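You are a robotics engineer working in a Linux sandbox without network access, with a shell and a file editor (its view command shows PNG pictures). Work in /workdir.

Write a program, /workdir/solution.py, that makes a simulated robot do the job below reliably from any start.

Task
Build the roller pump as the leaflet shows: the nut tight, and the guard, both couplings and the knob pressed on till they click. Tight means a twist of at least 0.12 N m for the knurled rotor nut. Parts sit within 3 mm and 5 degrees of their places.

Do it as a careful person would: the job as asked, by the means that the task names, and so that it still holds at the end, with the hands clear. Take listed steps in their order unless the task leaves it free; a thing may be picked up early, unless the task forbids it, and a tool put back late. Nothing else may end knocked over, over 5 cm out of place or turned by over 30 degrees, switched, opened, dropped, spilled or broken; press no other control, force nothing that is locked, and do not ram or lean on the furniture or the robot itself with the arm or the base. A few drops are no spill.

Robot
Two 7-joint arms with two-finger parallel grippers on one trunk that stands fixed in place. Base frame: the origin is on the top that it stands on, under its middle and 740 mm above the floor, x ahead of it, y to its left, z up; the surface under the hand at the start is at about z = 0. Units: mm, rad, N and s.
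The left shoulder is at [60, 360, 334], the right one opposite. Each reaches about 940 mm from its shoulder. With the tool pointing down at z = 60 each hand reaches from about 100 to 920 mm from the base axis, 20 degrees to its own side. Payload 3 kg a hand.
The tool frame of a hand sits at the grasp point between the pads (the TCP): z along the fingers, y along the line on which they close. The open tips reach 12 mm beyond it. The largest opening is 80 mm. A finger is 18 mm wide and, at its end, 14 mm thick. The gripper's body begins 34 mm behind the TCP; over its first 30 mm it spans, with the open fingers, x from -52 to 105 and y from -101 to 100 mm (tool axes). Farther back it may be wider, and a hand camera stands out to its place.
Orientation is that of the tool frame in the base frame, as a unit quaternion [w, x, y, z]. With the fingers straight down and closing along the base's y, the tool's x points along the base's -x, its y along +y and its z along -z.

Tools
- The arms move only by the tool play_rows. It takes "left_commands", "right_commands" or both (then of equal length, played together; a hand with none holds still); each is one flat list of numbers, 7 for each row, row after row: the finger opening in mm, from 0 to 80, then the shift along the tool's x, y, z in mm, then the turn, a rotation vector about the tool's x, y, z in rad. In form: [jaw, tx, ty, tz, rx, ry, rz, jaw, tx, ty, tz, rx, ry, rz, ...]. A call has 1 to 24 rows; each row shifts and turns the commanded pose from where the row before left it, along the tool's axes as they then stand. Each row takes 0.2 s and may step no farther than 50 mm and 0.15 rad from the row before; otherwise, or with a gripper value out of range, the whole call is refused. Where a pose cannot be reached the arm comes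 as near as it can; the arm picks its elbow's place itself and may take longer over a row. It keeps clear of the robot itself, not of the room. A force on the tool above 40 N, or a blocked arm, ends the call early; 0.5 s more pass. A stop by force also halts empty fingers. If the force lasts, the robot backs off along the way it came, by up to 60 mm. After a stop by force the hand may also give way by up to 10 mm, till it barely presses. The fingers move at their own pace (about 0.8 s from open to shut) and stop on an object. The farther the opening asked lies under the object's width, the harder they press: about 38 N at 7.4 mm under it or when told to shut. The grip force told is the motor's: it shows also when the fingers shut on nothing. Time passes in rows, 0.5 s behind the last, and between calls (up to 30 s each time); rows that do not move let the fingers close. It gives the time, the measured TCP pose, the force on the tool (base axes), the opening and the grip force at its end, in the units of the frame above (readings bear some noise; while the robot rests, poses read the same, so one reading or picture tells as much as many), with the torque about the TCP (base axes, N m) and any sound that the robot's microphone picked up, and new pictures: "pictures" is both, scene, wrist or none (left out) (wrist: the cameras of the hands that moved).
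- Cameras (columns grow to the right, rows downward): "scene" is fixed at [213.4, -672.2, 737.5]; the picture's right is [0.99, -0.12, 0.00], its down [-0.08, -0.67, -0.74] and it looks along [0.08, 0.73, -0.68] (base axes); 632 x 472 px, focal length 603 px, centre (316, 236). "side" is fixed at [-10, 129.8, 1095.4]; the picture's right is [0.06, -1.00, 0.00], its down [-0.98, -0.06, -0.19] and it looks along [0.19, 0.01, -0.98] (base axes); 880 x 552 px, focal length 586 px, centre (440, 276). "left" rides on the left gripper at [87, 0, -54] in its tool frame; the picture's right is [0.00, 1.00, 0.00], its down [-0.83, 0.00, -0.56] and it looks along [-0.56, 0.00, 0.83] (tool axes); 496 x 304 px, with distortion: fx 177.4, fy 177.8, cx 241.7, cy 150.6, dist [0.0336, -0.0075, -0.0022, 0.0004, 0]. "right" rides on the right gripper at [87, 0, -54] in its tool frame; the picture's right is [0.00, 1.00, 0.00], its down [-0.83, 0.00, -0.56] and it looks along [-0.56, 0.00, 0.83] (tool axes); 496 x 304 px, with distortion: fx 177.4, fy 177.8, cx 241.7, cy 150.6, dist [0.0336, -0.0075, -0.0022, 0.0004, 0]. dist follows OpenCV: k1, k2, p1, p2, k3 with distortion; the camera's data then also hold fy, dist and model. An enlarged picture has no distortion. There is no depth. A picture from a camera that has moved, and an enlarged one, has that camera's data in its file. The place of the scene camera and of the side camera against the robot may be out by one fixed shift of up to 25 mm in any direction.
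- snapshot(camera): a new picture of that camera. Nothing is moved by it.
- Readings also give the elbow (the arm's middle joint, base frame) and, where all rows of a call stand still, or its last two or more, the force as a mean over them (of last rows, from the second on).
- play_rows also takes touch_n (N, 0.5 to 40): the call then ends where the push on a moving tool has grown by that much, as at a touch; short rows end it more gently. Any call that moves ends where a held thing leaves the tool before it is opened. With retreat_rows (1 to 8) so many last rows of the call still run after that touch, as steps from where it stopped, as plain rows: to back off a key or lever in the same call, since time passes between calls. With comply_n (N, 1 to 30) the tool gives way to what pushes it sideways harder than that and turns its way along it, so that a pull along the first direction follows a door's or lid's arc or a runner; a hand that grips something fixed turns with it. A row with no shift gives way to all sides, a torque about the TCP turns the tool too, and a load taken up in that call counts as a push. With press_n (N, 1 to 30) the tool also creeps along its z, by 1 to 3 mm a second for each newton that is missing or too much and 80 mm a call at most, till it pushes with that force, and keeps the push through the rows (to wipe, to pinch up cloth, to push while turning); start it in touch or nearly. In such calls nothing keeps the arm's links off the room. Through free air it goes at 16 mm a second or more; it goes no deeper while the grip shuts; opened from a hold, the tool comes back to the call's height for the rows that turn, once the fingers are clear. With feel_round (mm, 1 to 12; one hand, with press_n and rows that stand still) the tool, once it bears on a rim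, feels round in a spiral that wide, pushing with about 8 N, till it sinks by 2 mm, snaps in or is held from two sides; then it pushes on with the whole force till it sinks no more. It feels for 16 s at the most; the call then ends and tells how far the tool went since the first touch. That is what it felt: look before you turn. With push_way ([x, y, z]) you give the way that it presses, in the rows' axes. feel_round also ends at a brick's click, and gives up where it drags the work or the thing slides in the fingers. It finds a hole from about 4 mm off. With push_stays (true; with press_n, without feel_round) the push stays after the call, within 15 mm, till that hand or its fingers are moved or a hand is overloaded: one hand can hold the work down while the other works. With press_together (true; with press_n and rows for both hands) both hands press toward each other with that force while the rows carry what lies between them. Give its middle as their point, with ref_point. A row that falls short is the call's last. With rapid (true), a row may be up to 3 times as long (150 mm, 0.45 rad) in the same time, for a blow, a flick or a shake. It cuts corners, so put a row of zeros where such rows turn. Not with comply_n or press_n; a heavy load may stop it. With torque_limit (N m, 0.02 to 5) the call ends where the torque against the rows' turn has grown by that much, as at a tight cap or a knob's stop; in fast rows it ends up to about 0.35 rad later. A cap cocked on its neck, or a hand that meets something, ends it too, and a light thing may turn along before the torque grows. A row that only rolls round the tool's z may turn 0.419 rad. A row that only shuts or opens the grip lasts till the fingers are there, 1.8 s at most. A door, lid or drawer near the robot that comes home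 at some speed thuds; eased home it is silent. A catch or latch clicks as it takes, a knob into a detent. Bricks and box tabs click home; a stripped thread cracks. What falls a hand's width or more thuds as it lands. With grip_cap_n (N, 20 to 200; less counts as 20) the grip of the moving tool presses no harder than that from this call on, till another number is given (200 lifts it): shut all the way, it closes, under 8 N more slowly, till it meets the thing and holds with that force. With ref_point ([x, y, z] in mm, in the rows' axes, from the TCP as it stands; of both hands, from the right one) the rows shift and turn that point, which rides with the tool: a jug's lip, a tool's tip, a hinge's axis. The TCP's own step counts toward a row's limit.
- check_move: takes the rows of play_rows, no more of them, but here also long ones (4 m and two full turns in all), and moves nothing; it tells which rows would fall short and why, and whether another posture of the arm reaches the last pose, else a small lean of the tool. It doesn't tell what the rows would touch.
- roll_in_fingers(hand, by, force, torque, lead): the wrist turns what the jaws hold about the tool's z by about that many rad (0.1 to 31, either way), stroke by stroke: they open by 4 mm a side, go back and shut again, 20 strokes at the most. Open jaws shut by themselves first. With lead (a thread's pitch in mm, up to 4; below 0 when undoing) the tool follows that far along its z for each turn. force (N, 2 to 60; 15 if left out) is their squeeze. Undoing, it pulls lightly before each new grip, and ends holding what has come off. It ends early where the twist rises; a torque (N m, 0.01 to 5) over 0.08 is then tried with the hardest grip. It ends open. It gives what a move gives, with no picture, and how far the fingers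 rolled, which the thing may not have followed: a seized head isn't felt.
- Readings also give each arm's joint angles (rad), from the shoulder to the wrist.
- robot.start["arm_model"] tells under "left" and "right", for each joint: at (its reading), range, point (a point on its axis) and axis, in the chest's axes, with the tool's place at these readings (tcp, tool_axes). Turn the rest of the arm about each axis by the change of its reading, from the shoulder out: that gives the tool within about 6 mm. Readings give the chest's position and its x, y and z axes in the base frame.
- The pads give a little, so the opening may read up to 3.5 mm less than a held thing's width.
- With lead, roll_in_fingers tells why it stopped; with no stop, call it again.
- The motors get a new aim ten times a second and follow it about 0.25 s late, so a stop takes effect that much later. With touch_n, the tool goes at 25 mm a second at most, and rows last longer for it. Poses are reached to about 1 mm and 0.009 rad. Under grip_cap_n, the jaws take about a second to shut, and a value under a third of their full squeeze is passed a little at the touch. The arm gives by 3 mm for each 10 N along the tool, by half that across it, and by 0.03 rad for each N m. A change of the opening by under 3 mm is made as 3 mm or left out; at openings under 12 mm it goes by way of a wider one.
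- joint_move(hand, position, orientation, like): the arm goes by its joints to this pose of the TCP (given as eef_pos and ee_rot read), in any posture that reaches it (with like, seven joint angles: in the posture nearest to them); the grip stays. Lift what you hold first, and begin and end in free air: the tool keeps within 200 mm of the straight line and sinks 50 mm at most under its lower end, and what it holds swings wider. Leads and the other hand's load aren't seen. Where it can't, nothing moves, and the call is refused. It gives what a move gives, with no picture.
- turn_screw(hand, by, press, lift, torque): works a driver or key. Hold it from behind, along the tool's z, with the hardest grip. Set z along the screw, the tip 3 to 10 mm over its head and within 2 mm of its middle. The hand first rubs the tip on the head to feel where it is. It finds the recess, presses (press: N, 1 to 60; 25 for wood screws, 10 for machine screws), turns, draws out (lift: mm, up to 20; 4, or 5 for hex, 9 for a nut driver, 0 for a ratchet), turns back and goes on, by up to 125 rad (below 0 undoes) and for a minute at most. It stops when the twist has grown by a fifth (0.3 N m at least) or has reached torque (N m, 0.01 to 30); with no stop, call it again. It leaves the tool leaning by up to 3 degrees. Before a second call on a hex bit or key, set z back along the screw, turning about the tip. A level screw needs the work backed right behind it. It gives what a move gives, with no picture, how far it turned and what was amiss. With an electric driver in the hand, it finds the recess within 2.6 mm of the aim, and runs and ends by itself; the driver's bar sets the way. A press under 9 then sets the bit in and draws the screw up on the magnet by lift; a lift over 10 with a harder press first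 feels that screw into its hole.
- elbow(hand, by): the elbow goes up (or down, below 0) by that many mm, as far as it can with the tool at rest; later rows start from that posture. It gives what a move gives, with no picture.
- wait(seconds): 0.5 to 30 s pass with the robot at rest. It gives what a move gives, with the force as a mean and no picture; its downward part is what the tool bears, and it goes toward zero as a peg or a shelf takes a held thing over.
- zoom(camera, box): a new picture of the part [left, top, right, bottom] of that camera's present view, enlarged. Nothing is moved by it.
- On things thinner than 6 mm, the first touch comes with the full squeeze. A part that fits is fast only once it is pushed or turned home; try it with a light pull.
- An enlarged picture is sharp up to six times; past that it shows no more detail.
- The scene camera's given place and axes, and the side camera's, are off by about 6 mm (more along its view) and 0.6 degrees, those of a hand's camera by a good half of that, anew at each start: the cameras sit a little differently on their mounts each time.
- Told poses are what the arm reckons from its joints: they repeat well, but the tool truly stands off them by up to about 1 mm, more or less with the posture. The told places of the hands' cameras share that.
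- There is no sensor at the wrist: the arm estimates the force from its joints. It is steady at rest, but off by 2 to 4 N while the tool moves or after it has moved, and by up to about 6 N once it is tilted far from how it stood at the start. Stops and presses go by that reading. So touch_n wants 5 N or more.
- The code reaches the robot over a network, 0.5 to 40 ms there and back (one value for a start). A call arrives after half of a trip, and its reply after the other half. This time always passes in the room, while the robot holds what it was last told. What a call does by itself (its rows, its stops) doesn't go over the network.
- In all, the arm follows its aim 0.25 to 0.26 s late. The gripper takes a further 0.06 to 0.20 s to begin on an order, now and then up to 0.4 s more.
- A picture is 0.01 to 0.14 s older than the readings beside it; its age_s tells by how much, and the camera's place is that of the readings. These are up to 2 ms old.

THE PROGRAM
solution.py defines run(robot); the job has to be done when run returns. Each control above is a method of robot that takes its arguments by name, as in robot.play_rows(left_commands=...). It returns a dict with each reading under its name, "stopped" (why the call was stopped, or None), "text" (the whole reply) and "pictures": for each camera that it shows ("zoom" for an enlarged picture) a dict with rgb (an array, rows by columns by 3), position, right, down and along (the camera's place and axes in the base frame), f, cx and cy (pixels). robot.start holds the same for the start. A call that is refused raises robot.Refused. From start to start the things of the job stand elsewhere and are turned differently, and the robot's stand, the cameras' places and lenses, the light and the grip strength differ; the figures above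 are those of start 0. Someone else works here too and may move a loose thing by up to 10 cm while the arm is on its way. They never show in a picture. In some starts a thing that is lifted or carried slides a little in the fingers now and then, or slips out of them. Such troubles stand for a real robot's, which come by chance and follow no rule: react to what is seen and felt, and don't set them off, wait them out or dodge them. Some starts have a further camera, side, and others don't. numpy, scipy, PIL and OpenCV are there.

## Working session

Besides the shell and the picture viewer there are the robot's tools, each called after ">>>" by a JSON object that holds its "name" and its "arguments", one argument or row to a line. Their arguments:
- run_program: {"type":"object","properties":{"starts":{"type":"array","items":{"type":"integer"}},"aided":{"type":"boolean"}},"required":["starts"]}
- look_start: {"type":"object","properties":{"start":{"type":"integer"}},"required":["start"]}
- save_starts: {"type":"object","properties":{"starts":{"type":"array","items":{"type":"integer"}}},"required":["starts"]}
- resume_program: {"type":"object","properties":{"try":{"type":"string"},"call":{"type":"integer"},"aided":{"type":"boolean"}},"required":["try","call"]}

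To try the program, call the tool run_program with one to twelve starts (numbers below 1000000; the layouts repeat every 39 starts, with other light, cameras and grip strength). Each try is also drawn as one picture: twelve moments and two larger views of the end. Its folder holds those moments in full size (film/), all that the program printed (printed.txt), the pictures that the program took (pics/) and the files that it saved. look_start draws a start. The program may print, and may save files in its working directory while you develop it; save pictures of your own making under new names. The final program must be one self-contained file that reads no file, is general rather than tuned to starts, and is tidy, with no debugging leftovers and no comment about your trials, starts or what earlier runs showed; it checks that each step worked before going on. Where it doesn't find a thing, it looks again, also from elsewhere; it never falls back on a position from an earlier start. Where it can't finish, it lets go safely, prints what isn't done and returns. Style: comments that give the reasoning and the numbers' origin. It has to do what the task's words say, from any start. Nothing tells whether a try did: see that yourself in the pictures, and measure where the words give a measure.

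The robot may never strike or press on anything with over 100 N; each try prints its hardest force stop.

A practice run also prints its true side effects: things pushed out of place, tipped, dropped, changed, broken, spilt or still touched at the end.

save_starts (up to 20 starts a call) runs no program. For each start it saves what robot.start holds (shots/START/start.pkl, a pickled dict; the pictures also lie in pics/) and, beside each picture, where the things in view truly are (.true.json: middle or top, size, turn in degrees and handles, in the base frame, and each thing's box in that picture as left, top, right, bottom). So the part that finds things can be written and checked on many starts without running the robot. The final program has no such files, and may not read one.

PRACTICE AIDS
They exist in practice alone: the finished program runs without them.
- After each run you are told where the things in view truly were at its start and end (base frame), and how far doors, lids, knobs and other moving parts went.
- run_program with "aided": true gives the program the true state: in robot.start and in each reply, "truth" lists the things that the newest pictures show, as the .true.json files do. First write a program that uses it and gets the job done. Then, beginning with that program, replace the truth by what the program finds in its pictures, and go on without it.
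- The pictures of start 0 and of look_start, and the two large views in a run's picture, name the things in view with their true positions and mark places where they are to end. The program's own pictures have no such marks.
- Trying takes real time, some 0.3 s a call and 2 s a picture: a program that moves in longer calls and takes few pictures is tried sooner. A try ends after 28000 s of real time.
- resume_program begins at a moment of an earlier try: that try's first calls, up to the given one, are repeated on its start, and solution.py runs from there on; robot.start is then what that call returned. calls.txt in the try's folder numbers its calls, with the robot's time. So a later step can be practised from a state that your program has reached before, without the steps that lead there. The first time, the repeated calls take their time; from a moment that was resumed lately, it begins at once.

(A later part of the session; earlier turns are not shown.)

```bash
cd /workdir && cat src/87_handling.py src/90_fitting.py src/95_job.py
```

```text
# ---------------------------------------------------------------------------------------------
# Taking things up and putting them down
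# ---------------------------------------------------------------------------------------------

class Mishap(Exception):
    """One try at a step went wrong; it may be tried again."""


LIFT = 60.0  # a carried part's foot passes over the tallest loose part, the 49 mm cassette
TIP_OVER = 1.28  # from the first leaning stance to the last; from there a part falls on by itself


@dataclass
class Plan:
    cost: float
    arm: Arm
    thing: Thing
    grip: Grip
    goal: np.ndarray  # the part's pose where it is let go


def unseen(arm, tool, kind, place, scene):
    """The share of a part that the scene hides from the hand's camera."""
    eye = apply(tool, arm.camera.mount[:3, 3])
    return hidden_by(scene, apply(place, kind.hull[::7]), eye).mean()


class Handling(Bench):
    carried = None  # the plan for the part that is in the fingers

    def options(self, arm, thing, grips, goals_for):
        """Plans for bringing the thing to a goal that touch nothing, easiest first.

        `goals_for(arm, grip)` gives the poses in which the thing may end, and a cost for each.
        """
        plans, scene, kind = [], self.scene(arm, thing), thing.kind
        for cost, i in ranked(arm, [thing.place @ grip.tool for grip in grips],
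                              [grip.width + SPARE for grip in grips], self.scene(arm),
                              [grip.cost for grip in grips]):
            grip = grips[i]
            goals, costs = goals_for(arm, grip)
            cost += 5 * unseen(arm, thing.place @ grip.tool, kind, thing.place, scene)
            cost += arm is not self.busy
            for more, j in ranked(arm, goals @ grip.tool, grip.width + RELEASE, scene, costs)[:3]:
                more += 3 * unseen(arm, goals[j] @ grip.tool, kind, goals[j], scene)
                plans.append(Plan(cost + more, arm, thing, grip, goals[j]))
        return sorted(plans, key=lambda plan: plan.cost)

    def approach(self, plan):
        """Poses that lead to the plan's grip without touching anything, or None."""
        arm, opening = plan.arm, plan.grip.width + SPARE
        take = plan.thing.place @ plan.grip.tool
        down = [hover(take), shift(z=35) @ take, take]
        there = route(arm, arm.aim, down[0], opening, self.scene(arm))
        room = clearance(arm, between(down[0], down[1:], 12, 1), opening, self.scene(arm)).min()
        return [*there, *down[1:]] if there and room > 1 else None

    def first_feasible(self, plans, height):
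        """The first plan that the arm can carry out, coming down on the goal from that height."""
        hopeless = []
        for plan in plans:
            arm, grip, opening = plan.arm, plan.grip, plan.grip.width + SPARE
            if grip in hopeless:
                continue
            there = self.approach(plan)
            if not (there and arm.reaches(there, opening)):
                hopeless.append(grip)
                continue
            lifted, put = shift(z=LIFT) @ there[-1], plan.goal @ grip.tool
            over = route(arm, lifted, shift(z=height) @ put, opening, self.scene(arm, plan.thing),
                         apply(inverse(grip.tool), plan.thing.kind.hull))
            if over and arm.reaches([*there, lifted, *over, put], opening):
                note('  plan', arm.side, [p is plan for p in plans].index(True), len(plans), plan.cost, plan.thing.middle, plan.goal[:3, 3], grip.width, grip.cost, np.pi - lean(put))  #DEV
                return plan
        return None

    def choose(self, thing, grips, goals_for, height):
        """A plan for either arm, or None. What is in reach depends on the posture it starts in."""
        options = [self.options(arm, thing, grips, goals_for) for arm in self.arms if grips]
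        for plans in sorted(filter(None, options), key=lambda plans: plans[0].cost):
            arm = plans[0].arm
            self.use(arm)
            arm.swing(ready(arm, thing.place @ plans[0].grip.tool))
            plan = self.first_feasible(plans, height)
            if plan:
                return plan
        note('  no plan', [[round(float(p.cost), 1) for p in plans[:3]] for plans in options])  #DEV
        return None

    def doubt(self, thing, reason):
        """The mishap to raise where a thing wasn't as it had been seen; it is looked for again."""
        self.doubted.append(thing)
        return Mishap(f"the {thing.kind.name} {reason}")

    def confirm(self, arm, thing):
        """Look closely at a thing and correct its pose; returns the view."""
        kind, scene = thing.kind, self.scene(arm, thing)
        TAG[0] = 'pick ' + kind.name; STATE['place'] = thing.place  #DEV
        view = arm.look(ball(thing.middle, kind.radius + 16))
        seen = settle(kind, thing.place, view, 6, scene)
        note('  hover', seen.middle - thing.middle, seen.score)  #DEV
        if HALF in kind.leans:  # from far above, both ways up look much the same
            flipped = settle(kind, thing.place @ shift(z=kind.height) @ turn(y=HALF), view, 6, scene)
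            note('  flipped', flipped.score)  #DEV
            if flipped.score > max(seen.score + 0.1, 0.45):
                thing.place = flipped.place
                raise Mishap(f"the {kind.name} is the other way up")
        if seen.score < 0.45:
            raise self.doubt(thing, "is not where it was seen")
        thing.place = seen.place
        return view

    def pick(self, plan):
        """Take the thing up; its pose in the tool frame is left in the arm's `hold`."""
        arm, thing, grip, kind = plan.arm, plan.thing, plan.grip, plan.thing.kind
        if not self.go(arm, hover(thing.place @ grip.tool), jaw=grip.width + SPARE):
            raise self.doubt(thing, "could not be reached")
        views, scene = [self.confirm(arm, thing)], self.scene(arm, thing)
        take = thing.place @ grip.tool
        arm.move(shift(z=35) @ take)
        if arm.ease(shift(z=12) @ take) or arm.ease(take) and not arm.is_at(take, 2):
            raise self.doubt(thing, "or something near it was in the hand's way")
        STATE['place'] = thing.place  #DEV
        views.append(arm.look(ball(thing.middle, kind.radius + 12)))
        turns = 0.03 if kind.period or thing.lying else 0
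        place = fit(kind.solids, thing.place, views, (1, 1, 1, 0, 0, turns), 1.5, scene,
                    about=shift(*thing.middle))
        note('  down', place[:3, 3] - thing.place[:3, 3], [round(support(kind.solids, place, [v], scene), 2) for v in views], (inverse(take) @ arm.tool)[:3, 3])  #DEV
        arm.set_jaw(0)
        note('  gripped', arm.width, arm.joints)  #DEV
        if not grip.holds(arm):
            arm.set_jaw(grip.width + SPARE)
            raise self.doubt(thing, "was not between the fingers")
        # The pads bring the part to their middle, and its faces in line with theirs.
        askew = inverse(arm.tool) @ place @ grip.tool
        arm.hold = (shift(askew[0, 3], 0, askew[2, 3]) @ turn(y=rotation_vector(askew)[1])
                    @ inverse(grip.tool))
        self.loose.remove(thing)
        self.carried = plan
        arm.move(shift(z=LIFT) @ arm.aim, step=20)
        self.feel()

    def feel(self):
        """Make sure that the carried part is still between the fingers."""
        plan = self.carried
        if not plan.grip.holds(plan.arm) or plan.arm.lost_load:
            self.carried, self.loose = None, []  # it may have knocked other things about
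            raise Mishap(f"the {plan.thing.kind.name} slipped out of the fingers")

    def carry(self, place):
        """Bring the carried part to that pose, through free air; returns whether it got there."""
        arm, kind = self.carried.arm, self.carried.thing.kind
        arrived = self.go(arm, place @ inverse(arm.hold), load=apply(arm.hold, kind.hull))
        self.feel()
        return arrived

    def lower(self, place, step):
        """Ease the carried part to that pose; returns whether it got there without a touch."""
        arm = self.carried.arm
        stopped = arm.ease(place @ inverse(arm.hold), step)
        self.feel()
        return not stopped

    def let_go(self):
        """Open the fingers a little and draw back till the camera sees the whole part."""
        arm = self.busy
        if self.carried:
            arm.set_jaw(max(self.carried.grip.width + RELEASE, arm.width))
        self.carried = None
        arm.move(shift(z=35) @ arm.aim, step=15)
        arm.move(arm.aim @ shift(z=-30), jaw=max(arm.jaw + 26, 45), rest=3)

    def spots(self, arm, thing, turned):
        """Poses for a thing, turned like that, on bare table in easy reach; and their costs."""
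        points = self.floor.reshape(-1, 3)
        room = np.minimum(self.bare.ravel(), gap(self.scene(arm, thing), points + 4 * UP))
        room -= thing.kind.radius
        # The hand is 200 mm wide and, at a low grip, lower than the pump.
        from_pump = gap([(BASE, self.base[arm])], points + 4 * UP)
        reach, way = norm(points[:, :2] - arm.shoulder[:2]), norm(points - thing.middle)
        costs = (np.maximum(60 - room, 0) / 10 + np.maximum(130 - from_pump, 0) / 20
                 + np.maximum(np.abs(reach - 450) - 100, 0) / 30 + way / 300)
        costs[(room < 15) | (way < 40)] = np.inf
        best = np.argsort(costs)[:12:3]
        rest = shift(z=self.table(arm)) @ thing.kind.resting(pose(axes=turned[:3, :3]))
        return (np.array([upright(*points[i], yaw) @ rest for i in best for yaw in ROUND[::2]]),
                np.repeat(costs[best], 12))

    def put_down(self, goals):
        """Set the carried part down at the first of the poses that is in reach, else where it is."""
        arm, kind = self.carried.arm, self.carried.thing.kind
        any(self.carry(shift(z=LIFT) @ goal) for goal in goals)
        place = arm.aim @ arm.hold
        place = shift(z=self.table(arm) + SKIN - apply(place, kind.hull)[:, 2].min()) @ place
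        if self.lower(shift(z=12) @ place, 4):
            self.lower(shift(z=-1) @ place, 1.5)
        self.let_go()
        self.loose = []  # it may topple or roll, so it has to be looked for

    def fetch(self, thing):
        """Move a part to where it can be taken properly; one that has fallen over is tipped up."""
        def tipped(grip):
            tool = thing.place @ grip.tool
            return tool @ turn(y=-np.copysign(TIP_OVER, tool[2, 0])) @ inverse(grip.tool)

        grips = [grip for grip in grips_for(thing, (LEANING[0], LEANING[-1]))
                 if lean(tipped(grip)) < lean(thing.place) - 1]
        plan = self.choose(thing, grips, lambda arm, grip: self.spots(arm, thing, tipped(grip)), LIFT)
        if not plan:
            spots = {arm: self.spots(arm, thing, thing.place) for arm in self.arms}
            grips = grips_for(thing, LEANING + REACHING)
            if thing.kind.period or lean(thing.place) > 0.1:
                grips += rough_grips(thing, LEANING + REACHING)
            plan = self.choose(thing, grips, lambda arm, _: spots[arm], LIFT)
        if not plan:
            raise self.doubt(thing, "is where no hand can get at it")
        self.pick(plan)
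        self.put_down([plan.goal, thing.place])

    def free_hands(self):
        """After a mishap: rise clear, and put a part that is still held on the table."""
        arm = self.busy
        arm.move(shift(z=LIFT) @ arm.aim, step=10)
        if self.carried:
            self.feel()
            thing, grip = self.carried.thing, self.carried.grip
            goals, costs = self.spots(arm, thing, thing.place)
            best = ranked(arm, goals @ grip.tool, grip.width + RELEASE, self.scene(arm), costs)
            self.put_down([*(goals[i] for _, i in best[:3]), thing.place])


# ---------------------------------------------------------------------------------------------
# Setting a part on the pump
# ---------------------------------------------------------------------------------------------

@dataclass(eq=False)
class Step:
    kind: Kind
    host: Kind  # the part that it goes on
    seat: tuple  # where it ends, in the host's frame
    gates: tuple  # heights over the seat at which it has to be in line with a pin or a rim
    clicks: bool = False


# In the leaflet's order.
STEPS = [Step(rotor, base, (0, 0, 1.5), (46.7, 23.5)),
         *(Step(roller, rotor, (*pin, 8), (24.7,)) for pin in PINS),
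         Step(plate, rotor, (0, 0, 26.6), (20.1, 6.1)),
         Step(nut, plate, (0, 0, 8), (12.1,)),
         Step(cassette, base, (0, 0, 0), (50, 6)),
         Step(guard, cassette, (0, 0, 34.5), (5,), True),
         Step(knob, base, (*KNOB_SHAFT, 2), (11.5,), True),
         Step(outlet, cassette, (*PORTS[outlet.name], 40.4), (8.4,), True),
         Step(inlet, cassette, (*PORTS[inlet.name], 40.4), (8.4,), True)]
OVER_GATE = 18.0  # a carry ends this far up, in case the part has slid down in the fingers
FIRM = 31.0  # N: a push fit takes up to 30, and the next millimetre still stays under the stop at 40
TWIST = 0.2  # N m for the nut: the 0.12 asked for, and a margin for the wrist's estimate


def refit(solids, place, view, freedom, jumps, scene, about=None):
    """Fit a shape that is most likely where it was, but may have made one of the jumps."""
    near = fit(solids, place, [view], freedom, 1.5, scene, about)
    far = best_of(solids, place, jumps, view, 0.5, scene)
    far = fit(solids, far, [view], freedom, 1.5, scene, about)
    scores = [support(solids, each, [view], scene) for each in (near, far)]
    return (far, scores[1]) if scores[1] > scores[0] + 0.1 else (near, scores[0])


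class Fitting:
    """The carried part on its way from over the pump to its seat."""

    def __init__(self, job, step):
        self.job, self.step, self.kind = job, step, step.kind
        self.plan, self.arm = job.carried, job.carried.arm
        self.host = job.part_of_pump(step.host)
        self.host_place = job.base[self.arm] @ self.host.place
        self.seat = inverse(self.host_place) @ self.plan.goal
        self.tight = self.arm.clicked = False

    def over(self, height):
        return shift(z=height) @ self.host_place @ self.seat

    @property
    def height(self):
        """How far the part is over its seat, if it hasn't moved in the fingers."""
        return (inverse(self.over(0)) @ self.arm.tool @ self.arm.hold)[2, 3]

    @property
    def fast(self):
        return self.arm.clicked if self.step.clicks else self.tight or self.kind is not nut

    def measure(self):
        """See in one picture how the part sits in the fingers and how its host stands."""
        arm, kind, host = self.arm, self.kind, self.host.kind
        TAG[0] = 'gate ' + kind.name; STATE['place'] = self.host_place; STATE['hold'] = arm.hold  #DEV
        view = arm.look(np.vstack([apply(arm.tool @ arm.hold, 1.15 * kind.hull),
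                                   ball(self.over(0)[:3, 3], 30)]))
        others = self.job.scene(arm, self.host)
        # One picture tells distance poorly, so the part is taken to slide only by its weight:
        # downwards, and round the line between the pads.
        pads = view.tool @ shift(z=3)
        jumps = [shift(z=-drop) @ pads @ turn(y=swing) @ inverse(pads)
                 for drop in np.arange(-2, 12, 0.5) for swing in np.arange(-0.3, 0.31, 0.02)]
        held, score = refit(kind.solids, view.tool @ arm.hold, view, (0.4, 0.3, 0.4, 0.005, 0.01, 0.005),
                            jumps, [*others, (host.solids, self.host_place)], pads)
        others.append((kind.solids, held))
        # The rotor has some play on its shaft, and the plate turns with it.
        play = 0.1 if host in (rotor, plate) else 0.005
        jumps = [self.host_place @ turn(z=yaw) @ inverse(self.host_place)
                 for yaw in np.linspace(-2 * play, 2 * play, 21)]
        seen, host_score = refit(host.solids, self.host_place, view, (0.7, 0.7, 0.3, 0, 0, play / 2), jumps, others)
        note('  measure', round(self.height, 1), 'held', (inverse(view.tool) @ held)[:3, 3] - arm.hold[:3, 3], np.degrees(rotation_vector(inverse(view.tool) @ held @ inverse(arm.hold)))[1], score, 'host', seen[:3, 3] - self.host_place[:3, 3], np.degrees(heading(inverse(self.host_place) @ seen)), host_score)  #DEV
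        if score < 0.3:
            raise Mishap(f"the {kind.name} sits badly in the fingers")
        arm.hold, self.host_place = inverse(view.tool) @ held, seen

    def pass_gate(self, gate):
        """Bring the part's hole over the pin, or its rim over the other, and a little way down."""
        for _ in range(3):
            self.job.lower(self.over(gate + 6), 4)
            self.measure()
            self.job.lower(self.over(gate + 2.5), 2)
            self.job.lower(self.over(max(gate - 5, 0)), 1.5)
            note('  passed', gate, (inverse(self.over(0)) @ self.arm.tool @ self.arm.hold)[:3, 3], self.arm.force)  #DEV
            if self.step.clicks:  # a push fit rubs from the start, so only force shows that it's on
                self.arm.push(FIRM)
            elif self.height > gate - 2:
                self.arm.feel_for_hole()
            if self.arm.clicked or self.height < gate - 2:
                return
        raise Mishap(f"the {self.kind.name} did not go on")

    def insert(self):
        self.measure()
        for gate in self.step.gates:
            self.pass_gate(gate)
        if self.kind is plate:
            # The rotor's play is nearly the 5 degrees allowed, so the plate turns it to the middle.
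            askew = wrap(heading(inverse(self.job.base[self.arm]) @ self.host_place), QUARTER)
            self.host_place = self.host_place @ turn(z=-askew)
        if not self.arm.clicked:
            self.fasten()

    def fasten(self):
        """Push the part home. The nut is run down its thread till the wrist feels it tight."""
        arm = self.arm
        self.job.lower(self.over(0), 2)
        arm.push(FIRM if self.step.clicks else TOUCH)
        note('  pressed', (inverse(self.over(0)) @ arm.tool @ arm.hold)[:3, 3], arm.force)  #DEV
        for _ in range(6 if self.kind is nut else 0):  # its 6 turns take three of these calls
            arm.roll(25, TWIST)
            note('  rolled', (inverse(self.over(0)) @ arm.tool @ arm.hold)[:3, 3], arm.width, arm.reply[arm.side + '_moment'])  #DEV
            self.tight = "torque asked" in (arm.reply["stopped"] or "")
            if self.tight:
                break

    def inspect(self):
        """See how far over its seat the part is, if need be from other sides too."""
        def seen_in(view):
            return refit(kind.solids, self.over(0), view, freedom, jumps, self.job.scene(arm))

        arm, kind = self.arm, self.kind
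        freedom = 0.3, 0.3, 2, 0, 0, 0.05 if kind.period else 0
        jumps = [shift(z=z) for z in np.arange(-3, self.step.gates[0], 0.5)]
        TAG[0] = 'check ' + kind.name; STATE['place'] = self.over(0)  #DEV
        place, score = seen_in(arm.look(ball(self.over(kind.height / 2)[:3, 3], kind.radius + 20)))
        note('  check', (inverse(self.over(0)) @ place)[:3, 3], score, self.fast)  #DEV
        if score < 0.45:
            views = self.job.circle(arm, self.over(0)[:3, 3], kind.radius + 20, 3)
            place, score = max(map(seen_in, views), key=lambda seen: seen[1], default=(None, 0))
            note('  check again', score)  #DEV
        if score < 0.45:
            self.job.loose = []
            raise Mishap(f"the {kind.name} is not on its seat")
        return (inverse(self.over(0)) @ place)[2, 3]

    def regrip(self, height):
        """Take hold again of a part that is on its pin, at that height, but isn't home."""
        arm, grip = self.arm, self.plan.grip
        take = self.over(height) @ grip.tool
        if (not self.job.go(arm, shift(z=35) @ take, jaw=grip.width + RELEASE + 2)
                or arm.ease(take) and not arm.is_at(take, 2)):
            self.job.loose = []
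            raise Mishap(f"the {self.kind.name} could not be taken hold of again")
        arm.set_jaw(0)
        arm.hold, self.job.carried = inverse(grip.tool), self.plan

    def run(self):
        job, kind = self.job, self.kind
        if not job.carry(self.over(self.step.gates[0] + OVER_GATE)):
            raise Mishap(f"the {kind.name} could not be carried to its place")
        try:
            self.insert()
        except Mishap:
            if job.carried:  # else it has slipped, and may well have fallen on to its pin
                raise
        for tries_left in (2, 1, 0):
            job.let_go()
            height = self.inspect()
            if height < 2.5 and self.fast:
                break
            if not tries_left:
                job.loose = []
                raise Mishap(f"the {kind.name} would not go home")
            print(f"The {kind.name} is not home yet.")
            self.regrip(height)
            self.fasten()
        if self.host.kind is rotor:
            self.host.place = inverse(job.base[self.arm]) @ self.host_place
        job.built.append(Thing(kind, self.host.place @ self.seat))


# ---------------------------------------------------------------------------------------------
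# The job
# ---------------------------------------------------------------------------------------------

class Job(Handling):
    def seats(self, arm, grip, step):
        """The poses in which the step's part may end, and a cost for a hand that leans there."""
        seat = self.base[arm] @ self.part_of_pump(step.host).place @ shift(*step.seat)
        yaws = np.arange(0, WHOLE - 0.01, step.kind.period) if step.kind.period else ROUND
        return (np.array([seat @ turn(z=yaw) for yaw in yaws]),
                2 * (HALF - lean(seat @ grip.tool)) ** 2)

    def direct_plan(self, thing, step):
        """A plan that brings the part straight to its seat, or None.

        The hand stays upright, but for a lying coupling: that it stands up on the way.
        """
        if thing.lying and thing.kind in (inlet, outlet):
            grips = grips_for(thing, LEANING)
        elif lean(thing.place) < 0.05:
            grips = grips_for(thing, UPRIGHT)
        else:
            return None
        return self.choose(thing, grips, lambda arm, grip: self.seats(arm, grip, step),
                           step.gates[0] + OVER_GATE)

    def carry_out(self, step):
        for _ in range(12):
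            try:
                note(step.kind.name)  #DEV
                thing = self.seek(step.kind)
                plan = self.direct_plan(thing, step)
                if plan:
                    self.pick(plan)
                    Fitting(self, step).run()
                    return
                self.fetch(thing)
            except (Mishap, self.robot.Refused) as mishap:
                print(f"Trying again: {mishap}.")
                note('  MISHAP', mishap)  #DEV
                with contextlib.suppress(Mishap):  # a part that slips now has left the hand too
                    self.free_hands()
        raise Unfinished(f"the {step.kind.name} could not be fitted")


def run(robot):
    robot = Proxy(robot)  #DEV
    job = Job(robot)
    try:
        job.survey()
        for step in STEPS:
            CHECKPOINT(job, STEPS.index(step))  #DEV
            job.carry_out(step)
    except Unfinished as reason:
        left = ", ".join(step.kind.name for step in STEPS[len(job.built) - 1:])
        print(f"Stopped, since {reason}. Not fitted: {left}.")
    job.use(None)
    for arm in job.arms:
        arm.swing(looking_down(arm, LOOKOUTS[0]))
```

```bash
cd /workdir && cat src/10_geometry.py src/30_parts.py src/50_finding.py
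```

```text
# ---------------------------------------------------------------------------------------------
# Poses: 4 x 4 matrices, lengths in mm
# ---------------------------------------------------------------------------------------------

UP = np.array([0.0, 0.0, 1.0])


def pose(position=(0, 0, 0), axes=None):
    matrix = np.eye(4)
    matrix[:3, 3] = position
    if axes is not None:
        matrix[:3, :3] = axes
    return matrix


def shift(x=0.0, y=0.0, z=0.0):
    return pose((x, y, z))


def turn(x=0.0, y=0.0, z=0.0):
    """A pure turn, given as a rotation vector."""
    return pose(axes=cv2.Rodrigues(np.array([x, y, z], float))[0])


def inverse(matrix):
    return pose(-matrix[:3, :3].T @ matrix[:3, 3], matrix[:3, :3].T)


def apply(matrix, points):
    return np.asarray(points, float) @ matrix[:3, :3].T + matrix[:3, 3]


def apply_each(matrices, points):
    """The points in each of the poses: an array of poses by points by 3."""
    matrices = np.asarray(matrices)
    return points @ matrices[:, :3, :3].transpose(0, 2, 1) + matrices[:, None, :3, 3]


def rotation_vector(matrix):
    return Rotation.from_matrix(matrix[:3, :3]).as_rotvec()


def heading(matrix):
    """The direction of a pose's x axis, seen from above."""
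    return np.arctan2(matrix[1, 0], matrix[0, 0])


def lean(matrix):
    """How far a pose's z axis is from pointing up."""
    return np.arccos(np.clip(matrix[2, 2], -1, 1))


def wrap(angle, period=2 * np.pi):
    return (angle + period / 2) % period - period / 2


def upright(x, y, z=0.0, yaw=0.0):
    return shift(x, y, z) @ turn(z=yaw)


def moved(matrix, step):
    """The pose after a step (shift, rotation vector) along its own axes."""
    return matrix @ shift(*step[:3]) @ turn(*step[3:])


def between(start, path, step, swing):
    """Poses from the start through the path, at most so many mm and rad apart."""
    poses = [start]
    for goal in path:
        here = poses[-1]
        way, angle = goal[:3, 3] - here[:3, 3], rotation_vector(inverse(here) @ goal)
        count = int(max(norm(way) / step, norm(angle) / swing) - 1e-6) + 1
        poses += [shift(*way * k / count) @ here @ turn(*angle * k / count)
                  for k in range(1, count + 1)]
    return poses


def norm(vector):
    return np.linalg.norm(vector, axis=-1)



def grid(low, high, spacing, height):
    """Level points from corner to corner, as an array of rows (y) by columns (x) by 3."""
    x, y = np.meshgrid(*(np.arange(a, b + 1e-6, spacing) for a, b in zip(low, high)))
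    return np.dstack([x, y, np.full(x.shape, float(height))])

# ---------------------------------------------------------------------------------------------
# The pump. Sizes are the parts' own, in mm; each frame lies in the middle of the part's foot.
# ---------------------------------------------------------------------------------------------

PINS = [(17, 17), (-17, 17), (-17, -17), (17, -17)]
PORTS = {"inlet coupling": (61.2, -15.5), "outlet coupling": (61.2, 15.5)}
KNOB_SHAFT = (94.0, -36.0)
DECK = 46.0  # height of the base's top; the base's frame lies on it, x towards the lugs

RING = Solid([(38.4, 0), (42, 0), (42, 4.4), (41.4, 5), (39, 5), (38.4, 4.4)])
LUGS = [block(7.8, 2.3, 0, 6, corner=1, at=(62, side * 29.05)) for side in (-1, 1)]
SHAFT = [block(3.9, 3.9, 0, 25), post(3, 25, 48.2, bevel=1.2)]
BOX = [block(90, 56, -DECK, 0, corner=3, at=(22, 0), drawn=False),
       block(114, 14, -DECK, 10 - DECK, at=(22, 0), drawn=False)]  # and its two bolted tabs
DIAL = [post(5.8, 0, 2.2, bevel=0.4, at=KNOB_SHAFT), post(3, 2.2, 13.5, bevel=1.2, at=KNOB_SHAFT)]
BASE = [RING, *LUGS, *SHAFT, *DIAL, *BOX]

ROTOR = [block(24, 24, 0, 8, corner=7, lines=(2,)), block(6.9, 6.9, 8, 26.6, lines=(2,)),
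         *(post(2.9, 8, 32.7, bevel=1.2, at=pin) for pin in PINS)]
ROLLER = [Solid([(3.2, 0), (9.5, 0), (10, 0.5), (10, 17.5), (9.5, 18), (4.3, 18), (3.2, 16.9)],
                lines=(3, 4, 5, 6))]
PLATE = [block(24, 24, 0, 8, corner=7, lines=(2,)),
         *(mark(3.65, 8, at=at) for at in [(0, 0), *PINS])]
NUT = [Solid([(0, 0), (7, 0), (7, 3.7), (12.05, 3.7), (12.05, 14), (0, 14)], lines=(4,)),
       mark(3.4, 14)]
CASSETTE = [tube(42.9, 48, 0, 39.5, lines=(2, 3)),
            block(13.8, 25.9, 0, 39, corner=1, at=(60, 0), lines=(2,)),
            *(post(10, 39, 40.4, at=port, lines=(2,)) for port in PORTS.values()),
            *(post(4, 40.4, 48.8, bevel=1.2, at=port) for port in PORTS.values())]
# The guard is clear; only a band round its rim and a ring round its handle show.
GUARD = [post(48, 0, 7.4, drawn=False, opaque=False), tube(45.8, 48, 5.7, 7.4),
         post(18, 7.4, 23.4, drawn=False, opaque=False), tube(16.5, 18, 21.7, 22.7)]
KNOB = [post(13.1, 0, 17.4, bevel=1.4), mark(10, 17.5)]
COUPLING = [post(8.45, 0, 13, lines=(1, 2)),
            Solid([(0, 13), (2.9, 13), (2.9, 18), (4, 18), (2.9, 23), (4, 23), (2.8, 29), (0, 29)],
                  lines=(3, 5, 6))]


@dataclass(eq=False)
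class Kind:
    """What is known of a part before it is seen."""
    name: str
    solids: list
    colour: str
    band: tuple  # inner and outer radius and height of the patch of that colour, seen from above
    period: float  # the turn about its z after which it looks the same; 0 if it is round
    leans: tuple = (0,)  # how far it is tipped in each way that it can rest, the usual one first
    tinted: int = 2  # how many of its solids, from the first on, have the colour

    def __post_init__(self):
        self.height = max(solid.high for solid in self.solids)
        self.radius = max(norm(solid.at) + norm(solid.core) + solid.radius for solid in self.solids)
        self.cloud = np.vstack([solid.filling() for solid in self.solids[:self.tinted]])
        self.hull = np.vstack([solid.filling() for solid in self.solids
                               if solid.high - solid.low > SKIN])
        self.rests = [self.resting(turn(y=angle)) for angle in self.leans]

    def resting(self, turned):
        """The part's pose if, so turned, it lies on the table with its middle over the origin."""
        x, y, _ = apply(turned, (0, 0, self.cloud[:, 2].mean()))
        return shift(-x, -y, SKIN - apply(turned, self.hull)[:, 2].min()) @ turned


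@dataclass(eq=False)
class Thing:
    """A part where it was seen, with the share of its outline that the picture bore out."""
    kind: Kind
    place: np.ndarray
    score: float = 1.0

    @property
    def middle(self):
        return apply(self.place, [0, 0, self.kind.height / 2])

    @property
    def lying(self):
        return 0.5 < lean(self.place) < 2.6


QUARTER, HALF, WHOLE = np.pi / 2, np.pi, 2 * np.pi
base = Kind("pump base", BASE, "dark", (38, 43, DECK + 3), WHOLE, tinted=3)
# On its side, the rotor rests on an edge of its plate and on the tips of two pins.
rotor = Kind("rotor", ROTOR, "orange", (0, 24, 7), QUARTER, (0, QUARTER + 0.17, HALF))
roller = Kind("roller", ROLLER, "grey", (0, 11, 14), 0, (0, QUARTER), tinted=1)
plate = Kind("plate", PLATE, "yellow", (0, 24, 6), QUARTER, (0, QUARTER), tinted=1)
nut = Kind("nut", NUT, "dark", (0, 12, 10), 0, (0, QUARTER, HALF), tinted=1)
cassette = Kind("cassette", CASSETTE, "teal", (38, 52, 30), WHOLE)
guard = Kind("guard", GUARD, "grey", (0, 47, 8), 0, tinted=1)
knob = Kind("knob", KNOB, "grey", (0, 13, 12), 0, (0, QUARTER, HALF), tinted=1)
inlet = Kind("inlet coupling", COUPLING, "blue", (0, 10, 9), 0, (QUARTER, 0))
outlet = Kind("outlet coupling", COUPLING, "red", (0, 10, 9), 0, (QUARTER, 0))

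# ---------------------------------------------------------------------------------------------
# Finding things: patches of colour say where to look, the outline says what is there
# ---------------------------------------------------------------------------------------------

WORK_AREA = np.array([[-40.0, -640.0], [660.0, 640.0]])  # what lies beyond is out of reach

# Hue (degrees), its tolerance and least strength, in log colour ratios against the table's wood.
# Taking them against the wood cancels the camera's colour cast and exposure.
HUES = {"red": (5, 22, 0.25), "orange": (-42, 24, 0.25), "yellow": (-90, 22, 0.25),
        "teal": (168, 26, 0.22), "blue": (120, 22, 0.42)}


def shows(view, points, scene=()):
    """Which of the points lie in the picture, with nothing known in front of them."""
    seen = view.holds(view.project(points)) & (view.depth(points) > 20)
    seen[seen] = ~hidden_by([*scene, *view.scene], points[seen], view.eye)
    return seen


def colours(view, scene=()):
    """For each colour name, a picture that is 1 where the view has that colour."""
    red, green, blue = cv2.split(np.log(cv2.GaussianBlur(np.float32(view.rgb), (0, 0), 0.8) + 8))
    tones = np.dstack([green, red - green, blue - green])
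    table = grid(*WORK_AREA, 12, 0).reshape(-1, 3)
    table = table[shows(view, table, scene)]
    wood = view.sample(tones, view.project(table)[None])[0] if len(table) > 9 else tones[::9, ::9]
    light, warm, cool = cv2.split(tones - np.median(wood.reshape(-1, 3), 0))
    hue, strength = np.degrees(np.arctan2(cool, warm)), np.hypot(warm, cool)
    masks = {name: (np.abs(wrap(hue - middle, 360)) < tolerance) & (strength > least)
             for name, (middle, tolerance, least) in HUES.items()}
    masks["dark"] = (light < -0.5) & (strength < 0.42) & (cool > -0.03)
    # Wood is warm, so whatever has no colour of its own looks bluish beside it.
    masks["grey"] = masks["dark"] | (np.abs(hue - 115) < 35) & (strength > 0.065) & (strength < 0.42)
    masks["not wood"] = masks["dark"] | (strength > 0.09)
    return {name: np.float32(mask) for name, mask in masks.items()}


def patches(view, mask, band):
    """Middles of the patches in a mask that fill the band and stand free of their surroundings."""
    inner, outer, height = band
    corners = view.on_level(view.size * [[0, 0], [0, 1], [1, 0], [1, 1]], height)[:, :2]
    low, high = np.maximum(corners.min(0), WORK_AREA[0]), np.minimum(corners.max(0), WORK_AREA[1])
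    if (high - low < 4).any():
        return []
    points = grid(low, high, 2, height)
    pixels = view.project(points)
    flat = view.sample(mask, pixels) * view.holds(pixels)
    distance = norm(grid([-outer - 9] * 2, [outer + 9] * 2, 2, 0))
    inside = (distance >= inner) & (distance <= outer)
    beside = (distance <= outer + 9) & ((distance < inner - 3) | (distance > outer + 3))
    merit = cv2.filter2D(flat, -1, np.float32(inside / inside.sum() - beside / beside.sum()))
    merit = cv2.GaussianBlur(merit, (0, 0), 1)
    peaks = (merit > 0.15) & (merit == cv2.dilate(merit, np.ones((int(outer) | 1,) * 2)))
    return points[peaks][np.argsort(-merit[peaks])] - height * UP


def filled(view, mask, kind, places):
    """For each pose of the part, the share of it that falls on the mask."""
    pixels = view.project(apply_each(places, kind.cloud))
    return (view.sample(mask, pixels) * view.holds(pixels)).mean(1)


def settle(kind, place, view, reach, scene=()):
    """Fit a part that may slide and turn on the level face it rests on; returns a Thing."""
    place = slide(kind.solids, place, view, reach, scene)
    pivot = shift(*apply(place, [0, 0, kind.height / 2]))
    turns = kind.period or Thing(kind, place).lying
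    freedom = 3, 3, 0, 0, 0, 0.15 if turns else 0
    reach = 2 + kind.radius / 25 if turns else 0.6
    place = fit(kind.solids, place, [view], freedom, reach, scene, about=pivot)
    return Thing(kind, place, support(kind.solids, place, [view], scene))


def recognise(kind, view, masks, spot, scene=()):
    """The part of this kind that best explains the patch at the spot, or None."""
    # Blurred by a millimetre, a patch is filled best by a pose that is centred on it.
    mask, found = cv2.GaussianBlur(masks[kind.colour], (0, 0), view.focal / view.depth(spot)), []
    for rest in kind.rests:
        period = WHOLE if Thing(kind, rest).lying else kind.period
        yaws = np.arange(0, period, 0.1) if period else [0]
        slack = max(4, kind.radius / 8)
        spots = (spot + grid([-slack] * 2, [slack] * 2, slack / 3, 0)).reshape(-1, 3)
        places = np.array([turn(z=yaw) @ rest for yaw in yaws])[:, None].repeat(len(spots), 1)
        places[..., :3, 3] += spots
        places = places.reshape(-1, 4, 4)
        shares = filled(view, mask, kind, places)
        if shares.max() > 0.2:
            thing = settle(kind, places[shares.argmax()], view, slack, scene)
            thing.score *= 0.7 + 0.3 * view.holds(view.project(apply(thing.place, kind.cloud))).mean()
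            thing.score *= 1 if rest is kind.rests[0] else 0.8  # in doubt, it rests as usual
            found.append(thing)
    return max(found, key=lambda thing: thing.score, default=None)


def sightings(kinds, views, scene=()):
    """All parts of these kinds that the views may show on the table, some of them doubtful.

    Big parts come first, so that their ports and pins aren't taken for small parts.
    """
    masks, scene, found = [colours(view, scene) for view in views], list(scene), []
    for kind in sorted(kinds, key=lambda kind: -kind.radius):
        seen = []
        for view, mask in zip(views, masks):
            spots = np.reshape(patches(view, mask[kind.colour], kind.band), (-1, 3))
            hidden = hidden_by([*scene, *view.scene], spots + kind.band[2] * UP, view.eye)
            seen += [recognise(kind, view, mask, spot, scene) for spot in spots[~hidden][:10]]
        seen = distinct(thing for thing in seen
                        if thing and thing.score > 0.4 and gap(scene, thing.middle) > 6)
        if kind.radius > 30 and seen and seen[0].score > 0.6:
            seen = seen[:1]  # there is only one of each of the big parts
            scene.append((kind.solids, seen[0].place))
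        found += seen
    return distinct(found)


def distinct(things):
    """The best of those sightings that would stand in each other's place."""
    kept = []
    for thing in sorted(things, key=lambda thing: -thing.score):
        if all(norm(thing.middle - other.middle) > 15 for other in kept):
            kept.append(thing)
    return kept


# A leaflet is an A3 sheet that leans back by 138 mm over its height of 265 mm. Its frame lies in
# the middle of its lower edge, with x up the face and z out of it. It slides at a touch too light
# to be felt, so its solid is 6 mm too big all round, which is how well it is located.
LEAFLET = [block(155, 216, -90, 6, at=(150, 0))]
LEAFLET_LEAN = turn(y=-np.arctan2(265, 138))


def find_leaflets(views):
    """Poses of the leaflets: 420 mm of lower edge, with paper behind it and wood before it."""
    across = np.arange(-200, 201, 20)
    paper = apply(LEAFLET_LEAN, [(x, y, 0) for x in (5, 14) for y in across])
    front = [(x, y, 0) for x in (-14, -5) for y in across]
    ends = apply(LEAFLET_LEAN, [(x, side * y, 0) for x in (4, 9) for y in (220, 235, 250)
                                for side in (-1, 1)])
    points = grid((250, -1200), (800, 1200), 4, 0)
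    votes = np.zeros(points.shape[:2], np.float32)
    for view in views:
        seen = shows(view, points.reshape(-1, 3)).reshape(votes.shape)
        votes += (2 * view.sample(colours(view)["not wood"], view.project(points)) - 1) * seen
    votes = np.clip(votes, -1, 1)
    merits, yaws = [], np.arange(-0.3, 0.31, 0.03)
    for yaw in yaws:
        kernel = np.zeros((141, 141), np.float32)
        for probes, weight in ((paper, 0.5), (front, -0.35), (ends, -0.15)):
            cells = np.round(apply(turn(z=yaw), probes) / 4).astype(int) + 70
            np.add.at(kernel, (cells[:, 1], cells[:, 0]), weight / len(cells))
        merits.append(cv2.filter2D(votes, -1, kernel, borderType=cv2.BORDER_CONSTANT))
    merits, found = np.array(merits) * (np.abs(points[..., 0] - 490) < 120), []
    while merits.max() > 0.45:
        k, row, column = np.unravel_index(merits.argmax(), merits.shape)
        found.append(upright(*points[row, column], yaws[k]) @ LEAFLET_LEAN)
        merits[:, max(row - 90, 0):row + 90] = 0
    return found


def wall(leaflets):
    """The wall behind the table: beyond the leaflets' props, which are 200 mm deep."""
    x = max((place[0, 3] + 200 for place in leaflets), default=620)
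    return [block(500, 2000, 0, 2000)], shift(x + 500)


# What stands of the robot itself on the table: the camera mast, and each arm's foot and column.
FOOT = [block(80, 80, 0, 15, at=(-80, 0)), block(22, 95, 0, 15, corner=15), post(76, 0, 400)]
ROBOT = [([post(58, 0, 110), post(30, 110, 700)], pose()),
         (FOOT, shift(60, 360)), (FOOT, shift(60, -360))]
```

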